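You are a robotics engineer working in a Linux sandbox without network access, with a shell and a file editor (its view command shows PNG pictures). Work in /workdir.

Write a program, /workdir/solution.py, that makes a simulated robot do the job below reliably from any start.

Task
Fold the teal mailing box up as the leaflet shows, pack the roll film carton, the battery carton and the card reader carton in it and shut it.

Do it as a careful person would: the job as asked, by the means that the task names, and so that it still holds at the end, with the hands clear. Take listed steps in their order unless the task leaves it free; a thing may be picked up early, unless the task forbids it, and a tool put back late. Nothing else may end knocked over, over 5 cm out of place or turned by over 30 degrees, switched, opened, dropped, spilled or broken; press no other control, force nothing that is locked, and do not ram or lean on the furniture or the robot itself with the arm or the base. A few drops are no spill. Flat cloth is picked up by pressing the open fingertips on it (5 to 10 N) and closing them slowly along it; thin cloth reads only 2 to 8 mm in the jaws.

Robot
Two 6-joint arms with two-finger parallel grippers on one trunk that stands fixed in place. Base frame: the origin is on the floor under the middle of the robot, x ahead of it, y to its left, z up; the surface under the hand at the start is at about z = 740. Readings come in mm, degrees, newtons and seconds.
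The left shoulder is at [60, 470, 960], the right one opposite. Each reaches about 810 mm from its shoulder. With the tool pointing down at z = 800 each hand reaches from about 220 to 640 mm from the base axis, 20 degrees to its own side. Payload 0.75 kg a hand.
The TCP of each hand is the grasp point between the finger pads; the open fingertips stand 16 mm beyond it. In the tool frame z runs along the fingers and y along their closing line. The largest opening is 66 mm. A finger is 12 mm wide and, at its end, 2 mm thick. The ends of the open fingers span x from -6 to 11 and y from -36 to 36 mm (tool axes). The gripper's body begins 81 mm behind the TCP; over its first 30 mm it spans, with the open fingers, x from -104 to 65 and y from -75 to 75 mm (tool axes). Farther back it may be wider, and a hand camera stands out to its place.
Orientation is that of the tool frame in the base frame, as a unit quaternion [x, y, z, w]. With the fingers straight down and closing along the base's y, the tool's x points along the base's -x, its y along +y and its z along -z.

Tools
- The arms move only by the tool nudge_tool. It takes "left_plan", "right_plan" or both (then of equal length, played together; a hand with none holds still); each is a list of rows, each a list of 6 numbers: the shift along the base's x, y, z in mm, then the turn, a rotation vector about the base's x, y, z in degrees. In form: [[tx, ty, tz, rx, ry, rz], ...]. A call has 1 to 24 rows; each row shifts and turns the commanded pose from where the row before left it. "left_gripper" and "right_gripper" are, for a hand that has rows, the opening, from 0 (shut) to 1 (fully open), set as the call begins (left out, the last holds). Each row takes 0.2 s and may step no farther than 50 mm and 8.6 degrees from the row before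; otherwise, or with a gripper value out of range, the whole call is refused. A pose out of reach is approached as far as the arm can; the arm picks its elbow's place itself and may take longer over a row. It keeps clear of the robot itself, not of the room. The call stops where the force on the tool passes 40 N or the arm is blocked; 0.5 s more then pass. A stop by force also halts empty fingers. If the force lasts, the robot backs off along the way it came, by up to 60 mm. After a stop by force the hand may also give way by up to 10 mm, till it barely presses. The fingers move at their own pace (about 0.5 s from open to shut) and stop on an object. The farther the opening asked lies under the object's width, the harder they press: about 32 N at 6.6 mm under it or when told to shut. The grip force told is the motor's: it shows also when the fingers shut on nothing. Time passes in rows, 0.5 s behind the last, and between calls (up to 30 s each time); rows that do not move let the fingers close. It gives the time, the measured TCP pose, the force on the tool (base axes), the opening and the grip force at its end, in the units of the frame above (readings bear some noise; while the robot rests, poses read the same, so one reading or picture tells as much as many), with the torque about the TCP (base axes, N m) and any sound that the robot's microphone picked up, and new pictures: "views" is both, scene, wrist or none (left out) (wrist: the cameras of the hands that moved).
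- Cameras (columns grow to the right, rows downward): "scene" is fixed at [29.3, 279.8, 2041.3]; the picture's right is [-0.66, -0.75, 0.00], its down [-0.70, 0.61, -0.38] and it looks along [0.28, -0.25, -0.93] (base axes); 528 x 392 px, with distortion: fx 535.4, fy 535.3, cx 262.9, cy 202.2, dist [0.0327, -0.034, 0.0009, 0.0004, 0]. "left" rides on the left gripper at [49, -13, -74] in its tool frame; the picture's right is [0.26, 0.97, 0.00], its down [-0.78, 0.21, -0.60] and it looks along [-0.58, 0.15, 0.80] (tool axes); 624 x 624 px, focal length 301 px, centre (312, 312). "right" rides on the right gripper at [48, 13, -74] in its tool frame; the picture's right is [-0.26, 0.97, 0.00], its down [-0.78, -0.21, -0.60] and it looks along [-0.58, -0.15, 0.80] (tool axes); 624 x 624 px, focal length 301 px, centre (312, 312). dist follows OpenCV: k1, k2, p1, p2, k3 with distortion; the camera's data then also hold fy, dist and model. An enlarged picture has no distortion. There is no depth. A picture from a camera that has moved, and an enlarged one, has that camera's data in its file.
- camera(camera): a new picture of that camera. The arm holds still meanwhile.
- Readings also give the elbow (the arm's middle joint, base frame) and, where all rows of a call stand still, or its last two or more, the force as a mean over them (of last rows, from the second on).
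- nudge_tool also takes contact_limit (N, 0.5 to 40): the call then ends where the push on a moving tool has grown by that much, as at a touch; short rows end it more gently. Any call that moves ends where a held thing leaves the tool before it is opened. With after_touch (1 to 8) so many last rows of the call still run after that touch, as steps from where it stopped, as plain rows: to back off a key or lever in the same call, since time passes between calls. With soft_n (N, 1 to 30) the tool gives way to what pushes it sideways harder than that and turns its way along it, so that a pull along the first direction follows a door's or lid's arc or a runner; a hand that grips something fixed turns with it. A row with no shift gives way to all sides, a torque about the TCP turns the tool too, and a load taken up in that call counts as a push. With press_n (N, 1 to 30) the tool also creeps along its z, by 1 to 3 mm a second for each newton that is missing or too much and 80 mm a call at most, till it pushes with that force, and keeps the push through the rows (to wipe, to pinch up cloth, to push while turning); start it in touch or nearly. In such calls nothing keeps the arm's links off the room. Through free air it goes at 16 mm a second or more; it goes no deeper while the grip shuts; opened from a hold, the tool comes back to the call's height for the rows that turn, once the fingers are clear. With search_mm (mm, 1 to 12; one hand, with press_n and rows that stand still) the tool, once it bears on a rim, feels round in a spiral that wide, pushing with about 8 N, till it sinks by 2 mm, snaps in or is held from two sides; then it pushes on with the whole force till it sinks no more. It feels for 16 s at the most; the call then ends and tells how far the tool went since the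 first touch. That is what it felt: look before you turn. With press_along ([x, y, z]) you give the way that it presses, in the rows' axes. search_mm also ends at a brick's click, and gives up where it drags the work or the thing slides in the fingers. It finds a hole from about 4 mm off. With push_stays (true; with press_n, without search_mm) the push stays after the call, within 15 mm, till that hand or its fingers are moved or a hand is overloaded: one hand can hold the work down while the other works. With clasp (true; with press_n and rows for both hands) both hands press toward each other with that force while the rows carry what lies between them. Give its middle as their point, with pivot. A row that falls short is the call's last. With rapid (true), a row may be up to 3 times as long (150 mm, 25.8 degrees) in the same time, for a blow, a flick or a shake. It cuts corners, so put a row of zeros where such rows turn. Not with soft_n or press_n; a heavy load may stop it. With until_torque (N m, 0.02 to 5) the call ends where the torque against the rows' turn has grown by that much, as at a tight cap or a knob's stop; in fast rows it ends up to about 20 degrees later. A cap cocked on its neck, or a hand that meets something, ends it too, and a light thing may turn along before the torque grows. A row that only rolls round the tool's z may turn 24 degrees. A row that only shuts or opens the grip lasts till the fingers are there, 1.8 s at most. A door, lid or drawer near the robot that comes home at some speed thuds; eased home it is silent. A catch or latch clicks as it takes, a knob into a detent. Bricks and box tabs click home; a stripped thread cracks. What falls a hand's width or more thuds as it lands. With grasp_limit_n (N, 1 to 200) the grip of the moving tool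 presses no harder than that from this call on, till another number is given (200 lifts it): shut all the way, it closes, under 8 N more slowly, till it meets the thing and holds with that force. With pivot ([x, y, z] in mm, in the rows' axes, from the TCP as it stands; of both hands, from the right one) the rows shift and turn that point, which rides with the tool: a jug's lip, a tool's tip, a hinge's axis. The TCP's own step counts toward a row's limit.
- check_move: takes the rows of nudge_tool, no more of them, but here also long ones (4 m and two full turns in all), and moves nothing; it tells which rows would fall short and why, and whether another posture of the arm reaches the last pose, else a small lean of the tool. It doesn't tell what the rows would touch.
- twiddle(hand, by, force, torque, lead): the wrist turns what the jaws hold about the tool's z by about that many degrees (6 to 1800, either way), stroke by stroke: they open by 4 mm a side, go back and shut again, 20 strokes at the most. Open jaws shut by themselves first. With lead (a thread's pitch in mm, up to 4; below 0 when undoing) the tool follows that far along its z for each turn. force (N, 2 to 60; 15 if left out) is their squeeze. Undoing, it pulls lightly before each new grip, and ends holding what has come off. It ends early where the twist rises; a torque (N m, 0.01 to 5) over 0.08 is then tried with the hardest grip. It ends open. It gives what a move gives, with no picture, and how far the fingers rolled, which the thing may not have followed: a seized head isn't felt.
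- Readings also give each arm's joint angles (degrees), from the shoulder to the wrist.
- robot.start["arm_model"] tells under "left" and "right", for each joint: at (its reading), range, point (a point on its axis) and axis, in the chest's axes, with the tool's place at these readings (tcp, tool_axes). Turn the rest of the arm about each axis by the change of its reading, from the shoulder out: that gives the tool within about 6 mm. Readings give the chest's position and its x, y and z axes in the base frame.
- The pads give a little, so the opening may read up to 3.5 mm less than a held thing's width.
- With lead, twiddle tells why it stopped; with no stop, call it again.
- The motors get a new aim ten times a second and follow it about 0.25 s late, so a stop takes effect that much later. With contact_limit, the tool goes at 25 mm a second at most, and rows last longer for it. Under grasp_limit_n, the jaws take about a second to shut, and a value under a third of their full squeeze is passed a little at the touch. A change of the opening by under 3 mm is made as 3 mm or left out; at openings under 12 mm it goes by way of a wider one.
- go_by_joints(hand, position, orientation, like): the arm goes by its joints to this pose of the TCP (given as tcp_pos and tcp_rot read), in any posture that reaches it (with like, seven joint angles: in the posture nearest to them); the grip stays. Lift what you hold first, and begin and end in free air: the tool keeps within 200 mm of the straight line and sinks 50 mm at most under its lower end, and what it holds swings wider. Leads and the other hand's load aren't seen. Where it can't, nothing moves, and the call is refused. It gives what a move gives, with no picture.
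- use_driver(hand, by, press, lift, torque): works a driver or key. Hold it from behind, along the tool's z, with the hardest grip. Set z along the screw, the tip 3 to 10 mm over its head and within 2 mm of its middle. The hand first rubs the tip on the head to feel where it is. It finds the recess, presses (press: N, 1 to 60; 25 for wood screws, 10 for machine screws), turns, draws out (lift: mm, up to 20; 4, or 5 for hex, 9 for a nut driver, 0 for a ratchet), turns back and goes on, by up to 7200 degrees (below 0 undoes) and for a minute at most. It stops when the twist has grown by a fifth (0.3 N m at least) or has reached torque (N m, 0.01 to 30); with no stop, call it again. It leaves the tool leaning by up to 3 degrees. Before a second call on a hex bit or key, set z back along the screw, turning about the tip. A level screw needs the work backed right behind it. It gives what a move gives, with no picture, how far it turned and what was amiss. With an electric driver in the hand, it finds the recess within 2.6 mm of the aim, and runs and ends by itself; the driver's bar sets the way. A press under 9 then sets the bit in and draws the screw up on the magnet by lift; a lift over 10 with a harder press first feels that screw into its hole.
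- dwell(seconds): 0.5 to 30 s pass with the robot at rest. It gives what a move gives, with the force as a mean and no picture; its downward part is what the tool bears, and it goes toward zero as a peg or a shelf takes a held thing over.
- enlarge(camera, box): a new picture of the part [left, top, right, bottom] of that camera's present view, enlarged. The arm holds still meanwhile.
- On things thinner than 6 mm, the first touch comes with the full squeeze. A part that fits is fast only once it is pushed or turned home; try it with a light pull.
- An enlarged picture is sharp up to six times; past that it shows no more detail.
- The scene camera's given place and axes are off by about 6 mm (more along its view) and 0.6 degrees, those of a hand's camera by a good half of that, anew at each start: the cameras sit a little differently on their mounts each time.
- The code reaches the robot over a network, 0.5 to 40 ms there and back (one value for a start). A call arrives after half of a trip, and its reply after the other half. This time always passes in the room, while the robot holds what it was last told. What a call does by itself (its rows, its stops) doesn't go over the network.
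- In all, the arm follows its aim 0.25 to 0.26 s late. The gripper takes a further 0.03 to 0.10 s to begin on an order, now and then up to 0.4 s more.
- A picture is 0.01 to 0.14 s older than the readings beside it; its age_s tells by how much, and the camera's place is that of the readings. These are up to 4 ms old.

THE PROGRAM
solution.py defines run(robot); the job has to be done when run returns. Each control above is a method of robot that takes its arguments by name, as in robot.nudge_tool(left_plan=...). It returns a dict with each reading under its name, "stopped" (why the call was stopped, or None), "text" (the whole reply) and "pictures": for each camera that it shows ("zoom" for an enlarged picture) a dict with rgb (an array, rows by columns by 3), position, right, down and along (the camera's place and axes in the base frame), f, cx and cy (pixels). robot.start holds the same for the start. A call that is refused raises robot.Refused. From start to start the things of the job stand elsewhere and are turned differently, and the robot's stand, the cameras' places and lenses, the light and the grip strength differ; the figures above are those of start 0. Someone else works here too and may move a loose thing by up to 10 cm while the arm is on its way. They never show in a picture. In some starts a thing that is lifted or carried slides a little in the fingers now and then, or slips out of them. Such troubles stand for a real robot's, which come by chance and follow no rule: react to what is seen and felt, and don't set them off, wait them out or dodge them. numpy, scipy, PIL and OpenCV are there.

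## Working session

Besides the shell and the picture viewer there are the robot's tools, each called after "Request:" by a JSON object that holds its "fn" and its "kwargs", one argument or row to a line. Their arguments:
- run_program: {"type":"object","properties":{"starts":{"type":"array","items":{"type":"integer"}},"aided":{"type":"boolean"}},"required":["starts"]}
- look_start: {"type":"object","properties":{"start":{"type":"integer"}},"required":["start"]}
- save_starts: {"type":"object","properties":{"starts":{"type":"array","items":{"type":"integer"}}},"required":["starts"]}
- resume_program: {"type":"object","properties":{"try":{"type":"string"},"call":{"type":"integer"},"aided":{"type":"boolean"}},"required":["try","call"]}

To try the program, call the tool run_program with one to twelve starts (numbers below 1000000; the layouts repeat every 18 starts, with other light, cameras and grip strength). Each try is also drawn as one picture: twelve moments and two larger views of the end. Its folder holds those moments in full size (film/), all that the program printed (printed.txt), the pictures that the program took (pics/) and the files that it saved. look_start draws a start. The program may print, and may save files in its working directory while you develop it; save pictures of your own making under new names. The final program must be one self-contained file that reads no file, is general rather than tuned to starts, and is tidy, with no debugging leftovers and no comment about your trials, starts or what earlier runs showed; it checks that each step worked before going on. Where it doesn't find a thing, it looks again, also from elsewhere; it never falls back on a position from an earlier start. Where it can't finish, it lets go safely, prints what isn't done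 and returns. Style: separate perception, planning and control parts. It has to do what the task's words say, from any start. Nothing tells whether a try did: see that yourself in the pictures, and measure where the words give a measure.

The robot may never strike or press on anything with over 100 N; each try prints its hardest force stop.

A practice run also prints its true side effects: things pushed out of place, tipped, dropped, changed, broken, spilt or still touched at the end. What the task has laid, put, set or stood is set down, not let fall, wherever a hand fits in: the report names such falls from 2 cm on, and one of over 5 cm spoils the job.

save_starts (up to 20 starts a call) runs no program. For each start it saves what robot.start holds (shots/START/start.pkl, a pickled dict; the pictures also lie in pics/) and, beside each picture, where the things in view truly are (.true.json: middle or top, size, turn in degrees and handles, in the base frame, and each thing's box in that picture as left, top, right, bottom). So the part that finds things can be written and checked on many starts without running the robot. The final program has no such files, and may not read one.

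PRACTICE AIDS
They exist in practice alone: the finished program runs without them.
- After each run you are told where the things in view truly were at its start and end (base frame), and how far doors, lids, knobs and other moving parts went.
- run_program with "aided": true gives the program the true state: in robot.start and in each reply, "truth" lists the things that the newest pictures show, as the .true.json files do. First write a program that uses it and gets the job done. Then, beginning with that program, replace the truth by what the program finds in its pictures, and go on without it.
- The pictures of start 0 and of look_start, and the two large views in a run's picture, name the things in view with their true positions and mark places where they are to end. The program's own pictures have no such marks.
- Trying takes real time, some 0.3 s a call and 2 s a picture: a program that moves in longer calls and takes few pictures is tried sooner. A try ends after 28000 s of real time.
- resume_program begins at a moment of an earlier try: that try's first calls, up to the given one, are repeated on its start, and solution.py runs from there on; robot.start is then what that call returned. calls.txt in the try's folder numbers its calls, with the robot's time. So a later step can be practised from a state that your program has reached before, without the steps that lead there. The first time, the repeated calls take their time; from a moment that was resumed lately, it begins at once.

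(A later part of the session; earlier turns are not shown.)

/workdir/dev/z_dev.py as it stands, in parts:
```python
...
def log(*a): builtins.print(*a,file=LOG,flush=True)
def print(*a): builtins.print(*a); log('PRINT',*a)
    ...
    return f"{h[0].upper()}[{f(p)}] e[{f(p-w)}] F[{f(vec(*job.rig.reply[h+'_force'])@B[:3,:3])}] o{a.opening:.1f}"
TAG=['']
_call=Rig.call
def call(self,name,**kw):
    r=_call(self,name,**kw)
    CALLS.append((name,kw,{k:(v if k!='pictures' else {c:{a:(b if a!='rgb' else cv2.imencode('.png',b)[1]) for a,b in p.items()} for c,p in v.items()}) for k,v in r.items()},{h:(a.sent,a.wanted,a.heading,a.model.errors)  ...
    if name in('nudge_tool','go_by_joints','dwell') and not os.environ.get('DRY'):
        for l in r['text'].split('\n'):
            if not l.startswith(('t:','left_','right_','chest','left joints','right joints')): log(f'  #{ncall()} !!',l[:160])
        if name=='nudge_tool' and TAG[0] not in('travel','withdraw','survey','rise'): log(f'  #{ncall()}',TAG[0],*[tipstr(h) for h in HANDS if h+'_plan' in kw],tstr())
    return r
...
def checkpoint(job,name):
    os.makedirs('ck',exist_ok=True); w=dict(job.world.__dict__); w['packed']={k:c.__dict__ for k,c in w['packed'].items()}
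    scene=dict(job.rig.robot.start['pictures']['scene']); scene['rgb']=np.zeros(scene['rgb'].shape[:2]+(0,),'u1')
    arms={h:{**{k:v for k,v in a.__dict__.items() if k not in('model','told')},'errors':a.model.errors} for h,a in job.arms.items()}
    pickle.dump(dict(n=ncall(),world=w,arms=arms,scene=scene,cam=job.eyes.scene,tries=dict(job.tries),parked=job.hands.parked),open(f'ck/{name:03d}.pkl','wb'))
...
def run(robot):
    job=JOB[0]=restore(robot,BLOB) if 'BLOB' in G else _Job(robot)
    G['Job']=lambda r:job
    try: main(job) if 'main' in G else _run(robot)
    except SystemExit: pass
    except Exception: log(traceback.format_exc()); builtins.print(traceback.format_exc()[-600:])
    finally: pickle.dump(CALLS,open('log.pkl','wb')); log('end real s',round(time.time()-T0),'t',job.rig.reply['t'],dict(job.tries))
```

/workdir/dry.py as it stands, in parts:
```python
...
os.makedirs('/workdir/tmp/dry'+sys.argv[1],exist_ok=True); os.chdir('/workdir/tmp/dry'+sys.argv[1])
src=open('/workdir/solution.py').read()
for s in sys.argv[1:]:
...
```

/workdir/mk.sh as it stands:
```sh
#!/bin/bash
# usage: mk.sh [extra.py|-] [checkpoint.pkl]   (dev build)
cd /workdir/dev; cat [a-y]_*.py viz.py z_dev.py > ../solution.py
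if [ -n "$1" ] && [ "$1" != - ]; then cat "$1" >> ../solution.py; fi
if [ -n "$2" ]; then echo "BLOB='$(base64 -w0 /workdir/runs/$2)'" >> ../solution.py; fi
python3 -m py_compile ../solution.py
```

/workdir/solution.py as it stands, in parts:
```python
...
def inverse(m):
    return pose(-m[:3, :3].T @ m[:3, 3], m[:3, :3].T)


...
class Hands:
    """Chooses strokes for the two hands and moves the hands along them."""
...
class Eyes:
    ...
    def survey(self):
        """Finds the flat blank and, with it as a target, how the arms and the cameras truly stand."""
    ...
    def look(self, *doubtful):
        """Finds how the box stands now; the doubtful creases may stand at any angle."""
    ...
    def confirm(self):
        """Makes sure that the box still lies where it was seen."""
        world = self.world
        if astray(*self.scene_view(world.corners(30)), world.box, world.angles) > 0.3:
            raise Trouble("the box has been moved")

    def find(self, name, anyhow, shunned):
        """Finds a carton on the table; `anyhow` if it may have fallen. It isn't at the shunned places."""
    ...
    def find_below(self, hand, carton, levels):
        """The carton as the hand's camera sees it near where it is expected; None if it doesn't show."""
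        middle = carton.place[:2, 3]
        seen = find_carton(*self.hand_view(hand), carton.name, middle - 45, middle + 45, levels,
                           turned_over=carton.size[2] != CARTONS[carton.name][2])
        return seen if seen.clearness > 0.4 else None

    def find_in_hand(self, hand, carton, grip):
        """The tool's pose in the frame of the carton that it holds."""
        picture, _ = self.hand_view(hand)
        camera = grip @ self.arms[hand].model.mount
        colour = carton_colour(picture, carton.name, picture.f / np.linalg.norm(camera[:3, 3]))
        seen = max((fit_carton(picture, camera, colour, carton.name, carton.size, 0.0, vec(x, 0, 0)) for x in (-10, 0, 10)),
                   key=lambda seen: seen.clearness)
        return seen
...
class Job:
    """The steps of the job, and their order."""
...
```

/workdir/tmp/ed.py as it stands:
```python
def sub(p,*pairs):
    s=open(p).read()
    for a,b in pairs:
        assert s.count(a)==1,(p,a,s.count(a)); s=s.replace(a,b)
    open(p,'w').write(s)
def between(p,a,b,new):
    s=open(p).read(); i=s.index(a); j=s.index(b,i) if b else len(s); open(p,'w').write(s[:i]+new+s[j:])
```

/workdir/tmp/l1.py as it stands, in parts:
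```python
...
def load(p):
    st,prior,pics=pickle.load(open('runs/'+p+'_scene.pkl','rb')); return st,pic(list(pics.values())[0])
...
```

Request:
{"fn": "run_program", "kwargs": {
  "starts": [0,1,3,5,10,15],
  "aided": true
}}

```text
start 0: the program crashed; ended at 59 s after 20 calls; force stops 0; side effects: none; picture: runs/051_start0/film.png
truly, at the start (base frame, mm): teal mailing box middle [409.0, 68.0, 741.0], turned -37.0 degrees; roll film carton middle [421.0, -374.0, 762.0], turned 12.0 degrees; teal mailing box inside top [410.0, 70.0, 743.0], turned -37.0 degrees; battery carton middle [411.0, -289.0, 759.0], turned 3.0 degrees; card reader carton middle [394.0, -206.0, 758.0], turned 11.0 degrees; mail order work board middle [408.0, -290.0, 744.0], turned 8.0 degrees; white plug middle [550.0, -380.0, 745.0], turned -90.0 degrees; green plug middle [547.0, -414.0, 746.0], turned -90.0 degrees; yellow plug middle [539.0, -451.0, 747.0], turned -90.0 degrees; teal mailing box left front ear middle [260.0, 57.0, 741.0], turned to -0.0 degrees (shut 90.0, open 0.0); teal mailing box front wall middle [351.0, -11.0, 741.0], turned to -0.0 degrees (shut 90.0, open 0.0); teal mailing box wall top middle [333.0, -35.0, 741.0], turned to -0.0 degrees (shut 90.0, open 0.0); teal mailing box inner wall middle [315.0, -58.0, 741.0], turned to -0.0 degrees (shut 90.0, open 0.0); teal mailing box left side middle [318.0, 136.0, 741.0], turned to -0.0 degrees (shut 90.0, open 0.0); teal mailing box right front ear middle [442.0, -77.0, 741.0], turned to -0.0 degrees (shut 90.0, open 0.0); teal mailing box left back ear middle [377.0, 214.0, 741.0], turned to 0.0 degrees (shut 90.0, open 0.0)
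truly, at the end (base frame, mm): teal mailing box middle [409.0, 68.0, 741.0], turned -37.0 degrees; roll film carton middle [421.0, -374.0, 762.0], turned 12.0 degrees; teal mailing box inside top [410.0, 70.0, 743.0], turned -37.0 degrees; battery carton middle [411.0, -289.0, 759.0], turned 3.0 degrees; card reader carton middle [394.0, -206.0, 758.0], turned 11.0 degrees; mail order work board middle [408.0, -290.0, 744.0], turned 8.0 degrees; blue plug middle [550.0, 560.0, 746.0], turned -90.0 degrees; red plug middle [550.0, 600.0, 746.0], turned -90.0 degrees; yellow plug middle [539.0, -451.0, 747.0], turned -90.0 degrees; green plug middle [547.0, -414.0, 746.0], turned -90.0 degrees; white plug middle [550.0, -380.0, 745.0], turned -90.0 degrees; teal mailing box left lid wing middle [443.0, 285.0, 741.0], turned to 0.0 degrees (shut 90.0, open 0.0); teal mailing box left back ear middle [377.0, 214.0, 741.0], turned to 0.0 degrees (shut 90.0, open 0.0)
truly, parts that move: teal mailing box left front ear turns from 90 (shut) to 0 (open) degrees: -0 at the start, -0 to -0 on the way, -0 at the end; teal mailing box front wall turns from 90 (shut) to 0 (open) degrees: -0 at the start, -0 to -0 on the way, -0 at the end; teal mailing box wall top turns from 90 (shut) to 0 (open) degrees: -0 at the start, -0 to -0 on the way, -0 at the end; teal mailing box inner wall turns from 90 (shut) to 0 (open) degrees: -0 at the start, -0 to -0 on the way, -0 at the end; teal mailing box left side turns from 90 (shut) to 0 (open) degrees: -0 at the start, -0 to -0 on the way, -0 at the end; teal mailing box right front ear turns from 90 (shut) to 0 (open) degrees: -0 at the start, -0 to -0 on the way, -0 at the end; teal mailing box left back ear turns from 90 (shut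) to 0 (open) degrees: 0 at the start, 0 to 0 on the way, 0 at the end; teal mailing box left lid wing turns from 90 (shut) to 0 (open) degrees: 0 at the start, 0 to 0 on the way, 0 at the end
[2, 3]), exactly=self.tries[what] > 0)
    ~~~~~~~~~~^^^^^^^^^^^^^^^^^^^^^^^^^^^^^^^^^^^^^^^^^^^^^^^^^^^^^^^^^^^^^^^^^^^^^^^^^
  File "solution.py", line 1953, in bring
    slid = self.attempt("sliding the box", self.tow if is_locked(world.angles) else self.drag, goal)
  File "solution.py", line 2323, in attempt
    checkpoint(self,ncall()); log(f"== #{ncall()} t={self.rig.reply['t']:.0f} real={time.time()-T0:.0f}",what,self.tries[what],*[(t[:2,3],round(yaw_of(t))) for t in things if not isinstance(t,str)])
                                                     ~~~~~~~~~~~~~~^^^^^
KeyError: 't'

Traceback (most recent call last):
  File "solution.py", line 2349, in run
    finally: pickle.dump(CALLS,open('log.pkl','wb')); log('end real s',round(time.time()-T0),'t',job.rig.reply['t'],dict(job.tries))
                                                                                                 ~~~~~~~~~~~~~^^^^^
KeyError: 't'

start 1: the program crashed; ended at 63 s after 21 calls; force stops 0; side effects: none; picture: runs/051_start1/film.png
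truly, at the start (base frame, mm): teal mailing box middle [360.0, 111.0, 741.0], turned -12.0 degrees; roll film carton middle [604.0, -172.0, 762.0], turned 100.0 degrees; teal mailing box inside top [361.0, 112.0, 743.0], turned -12.0 degrees; battery carton middle [519.0, -177.0, 759.0], turned 91.0 degrees; card reader carton middle [435.0, -190.0, 758.0], turned 99.0 degrees; teal mailing box back wall middle [381.0, 207.0, 741.0], turned to -0.0 degrees (shut 90.0, open 0.0); teal mailing box right side middle [471.0, 87.0, 741.0], turned to -0.0 degrees (shut 90.0, open 0.0); teal mailing box right back ear middle [492.0, 182.0, 741.0], turned to 0.0 degrees (shut 90.0, open 0.0); teal mailing box front wall middle [340.0, 15.0, 741.0], turned to -0.0 degrees (shut 90.0, open 0.0); teal mailing box left side middle [250.0, 135.0, 741.0], turned to -0.0 degrees (shut 90.0, open 0.0); teal mailing box left back ear middle [271.0, 230.0, 741.0], turned to 0.0 degrees (shut 90.0, open 0.0); teal mailing box lid middle [401.0, 298.0, 741.0], turned to 0.0 degrees (shut 90.0, open 0.0); teal mailing box right front ear middle [450.0, -8.0, 741.0], turned to -0.0 degrees (shut 90.0, open 0.0); teal mailing box wall top middle [333.0, -14.0, 741.0], turned to -0.0 degrees (shut 90.0, open 0.0); teal mailing box right lid wing middle [501.0, 279.0, 741.0], turned to 0.0 degrees (shut 90.0, open 0.0); teal mailing box left front ear middle [229.0, 39.0, 741.0], turned to -0.0 degrees (shut 90.0, open 0.0)
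truly, at the end (base frame, mm): teal mailing box middle [360.0, 111.0, 741.0], turned -12.0 degrees; roll film carton middle [604.0, -172.0, 762.0], turned 100.0 degrees; teal mailing box inside top [361.0, 112.0, 743.0], turned -12.0 degrees; battery carton middle [519.0, -177.0, 759.0], turned 91.0 degrees; card reader carton middle [435.0, -190.0, 758.0], turned 99.0 degrees; yellow plug middle [489.0, -401.0, 747.0], turned -90.0 degrees; green plug middle [497.0, -364.0, 746.0], turned -90.0 degrees; white plug middle [500.0, -330.0, 745.0], turned -90.0 degrees; red plug middle [499.0, 650.0, 746.0], turned -90.0 degrees; blue plug middle [499.0, 610.0, 746.0], turned -90.0 degrees; mail order work board middle [519.0, -180.0, 744.0], turned 96.0 degrees
truly, parts that move: teal mailing box back wall turns from 90 (shut) to 0 (open) degrees: -0 at the start, -0 to -0 on the way, -0 at the end; teal mailing box right side turns from 90 (shut) to 0 (open) degrees: -0 at the start, -0 to -0 on the way, -0 at the end; teal mailing box right back ear turns from 90 (shut) to 0 (open) degrees: 0 at the start, 0 to 0 on the way, 0 at the end; teal mailing box front wall turns from 90 (shut) to 0 (open) degrees: -0 at the start, -0 to -0 on the way, -0 at the end; teal mailing box left side turns from 90 (shut) to 0 (open) degrees: -0 at the start, -0 to -0 on the way, -0 at the end; teal mailing box left back ear turns from 90 (shut) to 0 (open) degrees: 0 at the start, 0 to 0 on the way, 0 at the end; teal mailing box lid turns from 90 (shut) to 0 (open) degrees: 0 at the start, 0 to 0 on the way, 0 at the end; teal mailing box right front ear turns from 90 (shut) to 0 (open) degrees: -0 at the start, -0 to -0 on the way, -0 at the end
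[2, 3]), exactly=self.tries[what] > 0)
    ~~~~~~~~~~^^^^^^^^^^^^^^^^^^^^^^^^^^^^^^^^^^^^^^^^^^^^^^^^^^^^^^^^^^^^^^^^^^^^^^^^^
  File "solution.py", line 1953, in bring
    slid = self.attempt("sliding the box", self.tow if is_locked(world.angles) else self.drag, goal)
  File "solution.py", line 2323, in attempt
    checkpoint(self,ncall()); log(f"== #{ncall()} t={self.rig.reply['t']:.0f} real={time.time()-T0:.0f}",what,self.tries[what],*[(t[:2,3],round(yaw_of(t))) for t in things if not isinstance(t,str)])
                                                     ~~~~~~~~~~~~~~^^^^^
KeyError: 't'

Traceback (most recent call last):
  File "solution.py", line 2349, in run
    finally: pickle.dump(CALLS,open('log.pkl','wb')); log('end real s',round(time.time()-T0),'t',job.rig.reply['t'],dict(job.tries))
                                                                                                 ~~~~~~~~~~~~~^^^^^
KeyError: 't'

start 3: the program crashed; ended at 55 s after 19 calls; force stops 0; side effects: none; picture: runs/051_start3/film.png
truly, at the start (base frame, mm): teal mailing box middle [429.0, -24.0, 741.0], turned 10.0 degrees; roll film carton middle [544.0, -299.0, 762.0], turned 88.0 degrees; teal mailing box inside top [428.0, -22.0, 743.0], turned 10.0 degrees; battery carton middle [459.0, -287.0, 759.0], turned 79.0 degrees; card reader carton middle [374.0, -284.0, 758.0], turned 87.0 degrees; teal mailing box left back ear middle [301.0, 53.0, 741.0], turned to 0.0 degrees (shut 90.0, open 0.0); teal mailing box back wall middle [412.0, 73.0, 741.0], turned to -0.0 degrees (shut 90.0, open 0.0); teal mailing box left side middle [317.0, -43.0, 741.0], turned to -0.0 degrees (shut 90.0, open 0.0); mail order work board middle [459.0,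 -291.0, 744.0], turned 84.0 degrees; teal mailing box left lid wing middle [295.0, 150.0, 741.0], turned to 0.0 degrees (shut 90.0, open 0.0); teal mailing box left front ear middle [334.0, -139.0, 741.0], turned to -0.0 degrees (shut 90.0, open 0.0); teal mailing box lid middle [396.0, 165.0, 741.0], turned to 0.0 degrees (shut 90.0, open 0.0); teal mailing box front wall middle [445.0, -121.0, 741.0], turned to -0.0 degrees (shut 90.0, open 0.0); teal mailing box inner wall middle [456.0, -179.0, 741.0], turned to -0.0 degrees (shut 90.0, open 0.0); teal mailing box right back ear middle [523.0, 91.0, 741.0], turned to 0.0 degrees (shut 90.0, open 0.0); teal mailing box right side middle [540.0, -5.0, 741.0], turned to -0.0 degrees (shut 90.0, open 0.0)
truly, at the end (base frame, mm): teal mailing box middle [429.0, -24.0, 741.0], turned 10.0 degrees; roll film carton middle [544.0, -299.0, 762.0], turned 88.0 degrees; teal mailing box inside top [428.0, -22.0, 743.0], turned 10.0 degrees; battery carton middle [459.0, -287.0, 759.0], turned 79.0 degrees; card reader carton middle [374.0, -284.0, 758.0], turned 87.0 degrees; teal mailing box lid flap middle [381.0, 252.0, 741.0], turned to 0.0 degrees (shut 90.0, open 0.0); yellow plug middle [539.0, -501.0, 747.0], turned -90.0 degrees; green plug middle [547.0, -464.0, 746.0], turned -90.0 degrees; mail order work board middle [459.0, -291.0, 744.0], turned 84.0 degrees; white plug middle [550.0, -430.0, 745.0], turned -90.0 degrees; teal mailing box left lid wing middle [295.0, 150.0, 741.0], turned to 0.0 degrees (shut 90.0, open 0.0); teal mailing box lid middle [396.0, 165.0, 741.0], turned to 0.0 degrees (shut 90.0, open 0.0); teal mailing box inner wall middle [456.0, -179.0, 741.0], turned to -0.0 degrees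 (shut 90.0, open 0.0); teal mailing box left front ear middle [334.0, -139.0, 741.0], turned to -0.0 degrees (shut 90.0, open 0.0); teal mailing box right lid wing middle [496.0, 185.0, 741.0], turned to 0.0 degrees (shut 90.0, open 0.0); teal mailing box wall top middle [450.0, -150.0, 741.0], turned to -0.0 degrees (shut 90.0, open 0.0)
truly, parts that move: teal mailing box left back ear turns from 90 (shut) to 0 (open) degrees: 0 at the start, 0 to 0 on the way, 0 at the end; teal mailing box back wall turns from 90 (shut) to 0 (open) degrees: -0 at the start, -0 to -0 on the way, -0 at the end; teal mailing box left side turns from 90 (shut) to 0 (open) degrees: -0 at the start, -0 to -0 on the way, -0 at the end; teal mailing box left lid wing turns from 90 (shut) to 0 (open) degrees: 0 at the start, 0 to 0 on the way, 0 at the end; teal mailing box left front ear turns from 90 (shut) to 0 (open) degrees: -0 at the start, -0 to -0 on the way, -0 at the end; teal mailing box lid turns from 90 (shut) to 0 (open) degrees: 0 at the start, 0 to 0 on the way, 0 at the end; teal mailing box front wall turns from 90 (shut) to 0 (open) degrees: -0 at the start, -0 to -0 on the way, -0 at the end; teal mailing box inner wall turns from 90 (shut) to 0 (open) degrees: -0 at the start, -0 to -0 on the way, -0 at the end
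[2, 3]), exactly=self.tries[what] > 0)
    ~~~~~~~~~~^^^^^^^^^^^^^^^^^^^^^^^^^^^^^^^^^^^^^^^^^^^^^^^^^^^^^^^^^^^^^^^^^^^^^^^^^
  File "solution.py", line 1953, in bring
    slid = self.attempt("sliding the box", self.tow if is_locked(world.angles) else self.drag, goal)
  File "solution.py", line 2323, in attempt
    checkpoint(self,ncall()); log(f"== #{ncall()} t={self.rig.reply['t']:.0f} real={time.time()-T0:.0f}",what,self.tries[what],*[(t[:2,3],round(yaw_of(t))) for t in things if not isinstance(t,str)])
                                                     ~~~~~~~~~~~~~~^^^^^
KeyError: 't'

Traceback (most recent call last):
  File "solution.py", line 2349, in run
    finally: pickle.dump(CALLS,open('log.pkl','wb')); log('end real s',round(time.time()-T0),'t',job.rig.reply['t'],dict(job.tries))
                                                                                                 ~~~~~~~~~~~~~^^^^^
KeyError: 't'

start 5: the program crashed; ended at 59 s after 20 calls; force stops 0; side effects: none; picture: runs/051_start5/film.png
truly, at the start (base frame, mm): teal mailing box middle [352.0, 77.0, 741.0], turned -2.0 degrees; roll film carton middle [536.0, -252.0, 762.0], turned 82.0 degrees; teal mailing box inside top [352.0, 79.0, 743.0], turned -2.0 degrees; battery carton middle [453.0, -230.0, 759.0], turned 73.0 degrees; card reader carton middle [369.0, -217.0, 758.0], turned 81.0 degrees; teal mailing box front wall middle [348.0, -21.0, 741.0], turned to -0.0 degrees (shut 90.0, open 0.0); teal mailing box wall top middle [347.0, -51.0, 741.0], turned to -0.0 degrees (shut 90.0, open 0.0); teal mailing box left side middle [239.0, 82.0, 741.0], turned to -0.0 degrees (shut 90.0, open 0.0); teal mailing box right side middle [465.0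, 73.0, 741.0], turned to -0.0 degrees (shut 90.0, open 0.0); teal mailing box back wall middle [356.0, 176.0, 741.0], turned to -0.0 degrees (shut 90.0, open 0.0); teal mailing box inner wall middle [345.0, -80.0, 741.0], turned to -0.0 degrees (shut 90.0, open 0.0); teal mailing box left front ear middle [235.0, -15.0, 741.0], turned to -0.0 degrees (shut 90.0, open 0.0); teal mailing box right front ear middle [461.0, -25.0, 741.0], turned to -0.0 degrees (shut 90.0, open 0.0); teal mailing box left back ear middle [243.0, 180.0, 741.0], turned to 0.0 degrees (shut 90.0, open 0.0); teal mailing box right back ear middle [469.0, 170.0, 741.0], turned to 0.0 degrees (shut 90.0, open 0.0); mail order leaflet middle [633.0, 101.0, 873.0], turned -103.0 degrees
truly, at the end (base frame, mm): teal mailing box middle [352.0, 77.0, 741.0], turned -2.0 degrees; roll film carton middle [536.0, -252.0, 762.0], turned 82.0 degrees; teal mailing box inside top [352.0, 79.0, 743.0], turned -2.0 degrees; battery carton middle [453.0, -230.0, 759.0], turned 73.0 degrees; card reader carton middle [369.0, -217.0, 758.0], turned 81.0 degrees; yellow plug middle [439.0, -451.0, 747.0], turned -90.0 degrees; teal mailing box lid flap middle [364.0, 357.0, 741.0], turned to 0.0 degrees (shut 90.0, open 0.0); green plug middle [447.0, -414.0, 746.0], turned -90.0 degrees; blue plug middle [449.0, 560.0, 746.0], turned -90.0 degrees; white plug middle [450.0, -380.0, 745.0], turned -90.0 degrees; red plug middle [449.0, 600.0, 746.0], turned -90.0 degrees; teal mailing box left lid wing middle [258.0, 276.0, 741.0], turned to 0.0 degrees (shut 90.0, open 0.0); teal mailing box lid middle [360.0, 269.0, 741.0], turned to 0.0 degrees (shut 90.0, open 0.0); teal mailing box right lid wing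 middle [462.0, 267.0, 741.0], turned to 0.0 degrees (shut 90.0, open 0.0); mail order work board middle [453.0, -233.0, 744.0], turned 78.0 degrees; teal mailing box left back ear middle [243.0, 180.0, 741.0], turned to 0.0 degrees (shut 90.0, open 0.0)
truly, parts that move: teal mailing box front wall turns from 90 (shut) to 0 (open) degrees: -0 at the start, -0 to -0 on the way, -0 at the end; teal mailing box wall top turns from 90 (shut) to 0 (open) degrees: -0 at the start, -0 to -0 on the way, -0 at the end; teal mailing box left side turns from 90 (shut) to 0 (open) degrees: -0 at the start, -0 to -0 on the way, -0 at the end; teal mailing box right side turns from 90 (shut) to 0 (open) degrees: -0 at the start, -0 to -0 on the way, -0 at the end; teal mailing box back wall turns from 90 (shut) to 0 (open) degrees: -0 at the start, -0 to -0 on the way, -0 at the end; teal mailing box inner wall turns from 90 (shut) to 0 (open) degrees: -0 at the start, -0 to -0 on the way, -0 at the end; teal mailing box left front ear turns from 90 (shut) to 0 (open) degrees: -0 at the start, -0 to -0 on the way, -0 at the end; teal mailing box right front ear turns from 90 (shut) to 0 (open) degrees: -0 at the start, -0 to -0 on the way, -0 at the end
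[2, 3]), exactly=self.tries[what] > 0)
    ~~~~~~~~~~^^^^^^^^^^^^^^^^^^^^^^^^^^^^^^^^^^^^^^^^^^^^^^^^^^^^^^^^^^^^^^^^^^^^^^^^^
  File "solution.py", line 1953, in bring
    slid = self.attempt("sliding the box", self.tow if is_locked(world.angles) else self.drag, goal)
  File "solution.py", line 2323, in attempt
    checkpoint(self,ncall()); log(f"== #{ncall()} t={self.rig.reply['t']:.0f} real={time.time()-T0:.0f}",what,self.tries[what],*[(t[:2,3],round(yaw_of(t))) for t in things if not isinstance(t,str)])
                                                     ~~~~~~~~~~~~~~^^^^^
KeyError: 't'

Traceback (most recent call last):
  File "solution.py", line 2349, in run
    finally: pickle.dump(CALLS,open('log.pkl','wb')); log('end real s',round(time.time()-T0),'t',job.rig.reply['t'],dict(job.tries))
                                                                                                 ~~~~~~~~~~~~~^^^^^
KeyError: 't'

start 10: the program crashed; ended at 61 s after 22 calls; force stops 0; side effects: none; picture: runs/051_start10/film.png
truly, at the start (base frame, mm): teal mailing box middle [398.0, 139.0, 741.0], turned 28.0 degrees; roll film carton middle [391.0, -219.0, 762.0], turned -65.0 degrees; teal mailing box inside top [397.0, 140.0, 743.0], turned 28.0 degrees; battery carton middle [471.0, -191.0, 759.0], turned -74.0 degrees; card reader carton middle [549.0, -156.0, 758.0], turned -66.0 degrees; mail order work board middle [470.0, -188.0, 744.0], turned -69.0 degrees; teal mailing box left side middle [298.0, 85.0, 741.0], turned to -0.0 degrees (shut 90.0, open 0.0); teal mailing box left front ear middle [344.0, -1.0, 741.0], turned to -0.0 degrees (shut 90.0, open 0.0); teal mailing box left back ear middle [252.0, 171.0, 741.0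], turned to 0.0 degrees (shut 90.0, open 0.0); teal mailing box front wall middle [444.0, 52.0, 741.0], turned to -0.0 degrees (shut 90.0, open 0.0); teal mailing box back wall middle [351.0, 225.0, 741.0], turned to -0.0 degrees (shut 90.0, open 0.0); teal mailing box wall top middle [458.0, 26.0, 741.0], turned to -0.0 degrees (shut 90.0, open 0.0); white plug middle [550.0, -330.0, 745.0], turned -90.0 degrees; teal mailing box inner wall middle [472.0, 0.0, 741.0], turned to -0.0 degrees (shut 90.0, open 0.0); green plug middle [547.0, -364.0, 746.0], turned -90.0 degrees; teal mailing box right side middle [497.0, 192.0, 741.0], turned to -0.0 degrees (shut 90.0, open 0.0)
truly, at the end (base frame, mm): teal mailing box middle [398.0, 139.0, 741.0], turned 28.0 degrees; roll film carton middle [391.0, -219.0, 762.0], turned -65.0 degrees; teal mailing box inside top [397.0, 140.0, 743.0], turned 28.0 degrees; battery carton middle [471.0, -191.0, 759.0], turned -74.0 degrees; card reader carton middle [549.0, -156.0, 758.0], turned -66.0 degrees; teal mailing box lid flap middle [265.0, 385.0, 741.0], turned to 0.0 degrees (shut 90.0, open 0.0); teal mailing box right lid wing middle [395.0, 358.0, 741.0], turned to 0.0 degrees (shut 90.0, open 0.0); teal mailing box lid middle [307.0, 307.0, 741.0], turned to -0.0 degrees (shut 90.0, open 0.0); teal mailing box left lid wing middle [216.0, 262.0, 741.0], turned to 0.0 degrees (shut 90.0, open 0.0); teal mailing box right back ear middle [451.0, 278.0, 741.0], turned to 0.0 degrees (shut 90.0, open 0.0); teal mailing box back wall middle [351.0, 225.0, 741.0], turned to -0.0 degrees (shut 90.0, open 0.0); yellow plug middle [539.0, -401.0, 747.0], turned -90.0 degrees; blue plug middle [550.0, 610.0, 746.0], turned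 -90.0 degrees; green plug middle [547.0, -364.0, 746.0], turned -90.0 degrees; red plug middle [550.0, 650.0, 746.0], turned -90.0 degrees; white plug middle [550.0, -330.0, 745.0], turned -90.0 degrees
truly, parts that move: teal mailing box left side turns from 90 (shut) to 0 (open) degrees: -0 at the start, -0 to -0 on the way, -0 at the end; teal mailing box left front ear turns from 90 (shut) to 0 (open) degrees: -0 at the start, -0 to -0 on the way, -0 at the end; teal mailing box left back ear turns from 90 (shut) to 0 (open) degrees: 0 at the start, 0 to 0 on the way, 0 at the end; teal mailing box front wall turns from 90 (shut) to 0 (open) degrees: -0 at the start, -0 to -0 on the way, -0 at the end; teal mailing box back wall turns from 90 (shut) to 0 (open) degrees: -0 at the start, -0 to -0 on the way, -0 at the end; teal mailing box wall top turns from 90 (shut) to 0 (open) degrees: -0 at the start, -0 to -0 on the way, -0 at the end; teal mailing box inner wall turns from 90 (shut) to 0 (open) degrees: -0 at the start, -0 to -0 on the way, -0 at the end; teal mailing box right side turns from 90 (shut) to 0 (open) degrees: -0 at the start, -0 to -0 on the way, -0 at the end
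[2, 3]), exactly=self.tries[what] > 0)
    ~~~~~~~~~~^^^^^^^^^^^^^^^^^^^^^^^^^^^^^^^^^^^^^^^^^^^^^^^^^^^^^^^^^^^^^^^^^^^^^^^^^
  File "solution.py", line 1953, in bring
    slid = self.attempt("sliding the box", self.tow if is_locked(world.angles) else self.drag, goal)
  File "solution.py", line 2323, in attempt
    checkpoint(self,ncall()); log(f"== #{ncall()} t={self.rig.reply['t']:.0f} real={time.time()-T0:.0f}",what,self.tries[what],*[(t[:2,3],round(yaw_of(t))) for t in things if not isinstance(t,str)])
                                                     ~~~~~~~~~~~~~~^^^^^
KeyError: 't'

Traceback (most recent call last):
  File "solution.py", line 2349, in run
    finally: pickle.dump(CALLS,open('log.pkl','wb')); log('end real s',round(time.time()-T0),'t',job.rig.reply['t'],dict(job.tries))
                                                                                                 ~~~~~~~~~~~~~^^^^^
KeyError: 't'

start 15: the program crashed; ended at 59 s after 20 calls; force stops 0; side effects: none; picture: runs/051_start15/film.png
truly, at the start (base frame, mm): teal mailing box middle [346.0, 163.0, 741.0], turned -180.0 degrees; roll film carton middle [329.0, -221.0, 762.0], turned -79.0 degrees; teal mailing box inside top [346.0, 161.0, 743.0], turned -180.0 degrees; battery carton middle [414.0, -214.0, 759.0], turned -88.0 degrees; card reader carton middle [498.0, -199.0, 758.0], turned -80.0 degrees; mail order work board middle [413.0, -211.0, 744.0], turned -83.0 degrees; teal mailing box lid flap middle [348.0, -117.0, 741.0], turned to 0.0 degrees (shut 90.0, open 0.0); white plug middle [500.0, -330.0, 745.0], turned -90.0 degrees; teal mailing box lid middle [347.0, -29.0, 741.0], turned to 0.0 degrees (shut 90.0, open 0.0); teal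 mailing box right side middle [232.0, 162.0, 741.0], turned to -0.0 degrees (shut 90.0, open 0.0); teal mailing box right back ear middle [233.0, 64.0, 741.0], turned to 0.0 degrees (shut 90.0, open 0.0); teal mailing box left lid wing middle [449.0, -31.0, 741.0], turned to 0.0 degrees (shut 90.0, open 0.0); green plug middle [497.0, -364.0, 746.0], turned -90.0 degrees; teal mailing box back wall middle [346.0, 64.0, 741.0], turned to -0.0 degrees (shut 90.0, open 0.0); teal mailing box right lid wing middle [245.0, -33.0, 741.0], turned to 0.0 degrees (shut 90.0, open 0.0); teal mailing box right front ear middle [232.0, 259.0, 741.0], turned to -0.0 degrees (shut 90.0, open 0.0)
truly, at the end (base frame, mm): teal mailing box middle [346.0, 163.0, 741.0], turned -180.0 degrees; roll film carton middle [329.0, -221.0, 762.0], turned -79.0 degrees; teal mailing box inside top [346.0, 161.0, 743.0], turned -180.0 degrees; battery carton middle [414.0, -214.0, 759.0], turned -88.0 degrees; card reader carton middle [498.0, -199.0, 758.0], turned -80.0 degrees; blue plug middle [500.0, 610.0, 746.0], turned -90.0 degrees; red plug middle [500.0, 650.0, 746.0], turned -90.0 degrees; yellow plug middle [489.0, -401.0, 747.0], turned -90.0 degrees; teal mailing box inner wall middle [344.0, 320.0, 741.0], turned to 0.0 degrees (shut 90.0, open 0.0); green plug middle [497.0, -364.0, 746.0], turned -90.0 degrees; white plug middle [500.0, -330.0, 745.0], turned -90.0 degrees; teal mailing box wall top middle [345.0, 291.0, 741.0], turned to -0.0 degrees (shut 90.0, open 0.0); teal mailing box right front ear middle [232.0, 259.0, 741.0], turned to -0.0 degrees (shut 90.0, open 0.0); teal mailing box front wall middle [345.0, 261.0, 741.0], turned to -0.0 degrees (shut 90.0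, open 0.0); mail order work board middle [413.0, -211.0, 744.0], turned -83.0 degrees; teal mailing box left front ear middle [458.0, 261.0, 741.0], turned to -0.0 degrees (shut 90.0, open 0.0)
truly, parts that move: teal mailing box lid flap turns from 90 (shut) to 0 (open) degrees: 0 at the start, 0 to 0 on the way, 0 at the end; teal mailing box lid turns from 90 (shut) to 0 (open) degrees: 0 at the start, 0 to 0 on the way, 0 at the end; teal mailing box right side turns from 90 (shut) to 0 (open) degrees: -0 at the start, -0 to -0 on the way, -0 at the end; teal mailing box right back ear turns from 90 (shut) to 0 (open) degrees: 0 at the start, 0 to 0 on the way, 0 at the end; teal mailing box left lid wing turns from 90 (shut) to 0 (open) degrees: 0 at the start, 0 to 0 on the way, 0 at the end; teal mailing box back wall turns from 90 (shut) to 0 (open) degrees: -0 at the start, -0 to -0 on the way, -0 at the end; teal mailing box right lid wing turns from 90 (shut) to 0 (open) degrees: 0 at the start, 0 to 0 on the way, 0 at the end; teal mailing box right front ear turns from 90 (shut) to 0 (open) degrees: -0 at the start, -0 to -0 on the way, -0 at the end
[2, 3]), exactly=self.tries[what] > 0)
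    ~~~~~~~~~~^^^^^^^^^^^^^^^^^^^^^^^^^^^^^^^^^^^^^^^^^^^^^^^^^^^^^^^^^^^^^^^^^^^^^^^^^
  File "solution.py", line 1953, in bring
    slid = self.attempt("sliding the box", self.tow if is_locked(world.angles) else self.drag, goal)
  File "solution.py", line 2323, in attempt
    checkpoint(self,ncall()); log(f"== #{ncall()} t={self.rig.reply['t']:.0f} real={time.time()-T0:.0f}",what,self.tries[what],*[(t[:2,3],round(yaw_of(t))) for t in things if not isinstance(t,str)])
                                                     ~~~~~~~~~~~~~~^^^^^
KeyError: 't'

Traceback (most recent call last):
  File "solution.py", line 2349, in run
    finally: pickle.dump(CALLS,open('log.pkl','wb')); log('end real s',round(time.time()-T0),'t',job.rig.reply['t'],dict(job.tries))
                                                                                                 ~~~~~~~~~~~~~^^^^^
KeyError: 't'
```

```bash
cd /workdir; python3 - <<'E'
exec(open('tmp/ed.py').read())
sub('dev/z_dev.py',("t={self.rig.reply['t']:.0f}","t={NOW[0]:.0f}"),("'t',job.rig.reply['t'],","'t',NOW[0],"),("TAG=['']\n","TAG=['']; NOW=[0]\n"),("    r=_call(self,name,**kw)\n","    r=_call(self,name,**kw); NOW[0]=r.get('t',NOW[0])\n"),("builtins.print(traceback.format_exc()[-600:])","builtins.print('CRASH')"))
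E
./mk.sh; cat tmp/dry_all.txt | uniq | cut -c1-150; mkdir -p tmp/rp; cat > tmp/rp.py <<'E'
import os; os.chdir('/workdir/tmp/rp'); exec(open('/workdir/solution.py').read())
C=pickle.load(open('/workdir/runs/050_start4/log.pkl','rb'))
def dec(r):
    r=dict(r); r['pictures']={c:{**p,'rgb':cv2.imdecode(p['rgb'],1)} for c,p in r.get('pictures',{}).items()}; return r
class R:
    start=pickle.load(open('/workdir/shots/4/start.pkl','rb'))
    class Refused(Exception): pass
    def __getattr__(s,n): return lambda **k: dec(Q.pop(0))
print([(i,c[0]) for i,c in enumerate(C) if c[0]!='nudge_tool'])
E2=[c[2] for c in C]; Z=[i for i,c in enumerate(C) if c[0]=='enlarge']
Q=E2[:Z[1]+1]; job=JOB[0]=Job(R()); Hands.withdraw=lambda s:None; job.eyes.survey()
Q=[E2[Z[1]]]*2; job.eyes.look('sideR','front'); job.eyes.confirm(); checkpoint(job,1)
Q=[E2[Z[2]]]; c=job.eyes.find('roll film',False,[])
W=[r for r in E2[Z[2]+1:] if r.get('pictures')]; Q=[W[0]]*2; s=job.eyes.find_below('right',c,[748,743]); job.eyes.find_in_hand('right',s,inverse(s.place)@job.arms['right'].tool)
builtins.print(open('log.txt').read()[-900:])
E
python3 tmp/rp.py 2>&1 | tail -12 | cut -c1-220; cat runs/051_start*/log.txt | grep -v "^ *File\|^    \|Trace\|KeyE" | cut -c1-120 | head -12
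```

```text
[(0, 'go_by_joints'), (1, 'go_by_joints'), (2, 'camera'), (3, 'enlarge'), (20, 'enlarge'), (21, 'enlarge')]
PRINT [(0, 'go_by_joints'), (1, 'go_by_joints'), (2, 'camera'), (3, 'enlarge'), (20, 'enlarge'), (21, 'enlarge')]
  calib 14 [491.8 133.6 737.6] 26.9 T 487 131 26 
  #22 fit 0.96 as 0.02 box [491.7 133.5] 26.9  | T 487 131 26 
  #24 carton roll film [ 408.1 -153.2  745.6] 101.8 28.0 c0.56 | T ([401.0, -154.0, 762.0], -78.0, 0)
  #25 carton roll film [ 407.4 -151.4  743. ] 102.3 28.0 c0.52 | T ([401.0, -154.0, 762.0], -78.0, 0)
  #26 carton roll film [0.1 0.  0. ] 0.1 28.0 c0.52 | T ([401.0, -154.0, 762.0], -78.0, 0)

  calib 13 [406.7  69.6 740.1] -36.4 T 409 68 -37 

  calib 13 [361.8 107.4 739.4] -12.4 T 360 111 -12 

  calib 13 [401.  138.9 738.4] 28.3 T 398 139 28 

  calib 13 [339.8 164.7 737.6] -179.3 T 346 163 -180 

  calib 12 [429.6 -23.4 738.5] 10.0 T 429 -24 10 

  calib 13 [355.6  81.2 739.6] -2.0 T 352 77 -2 
```

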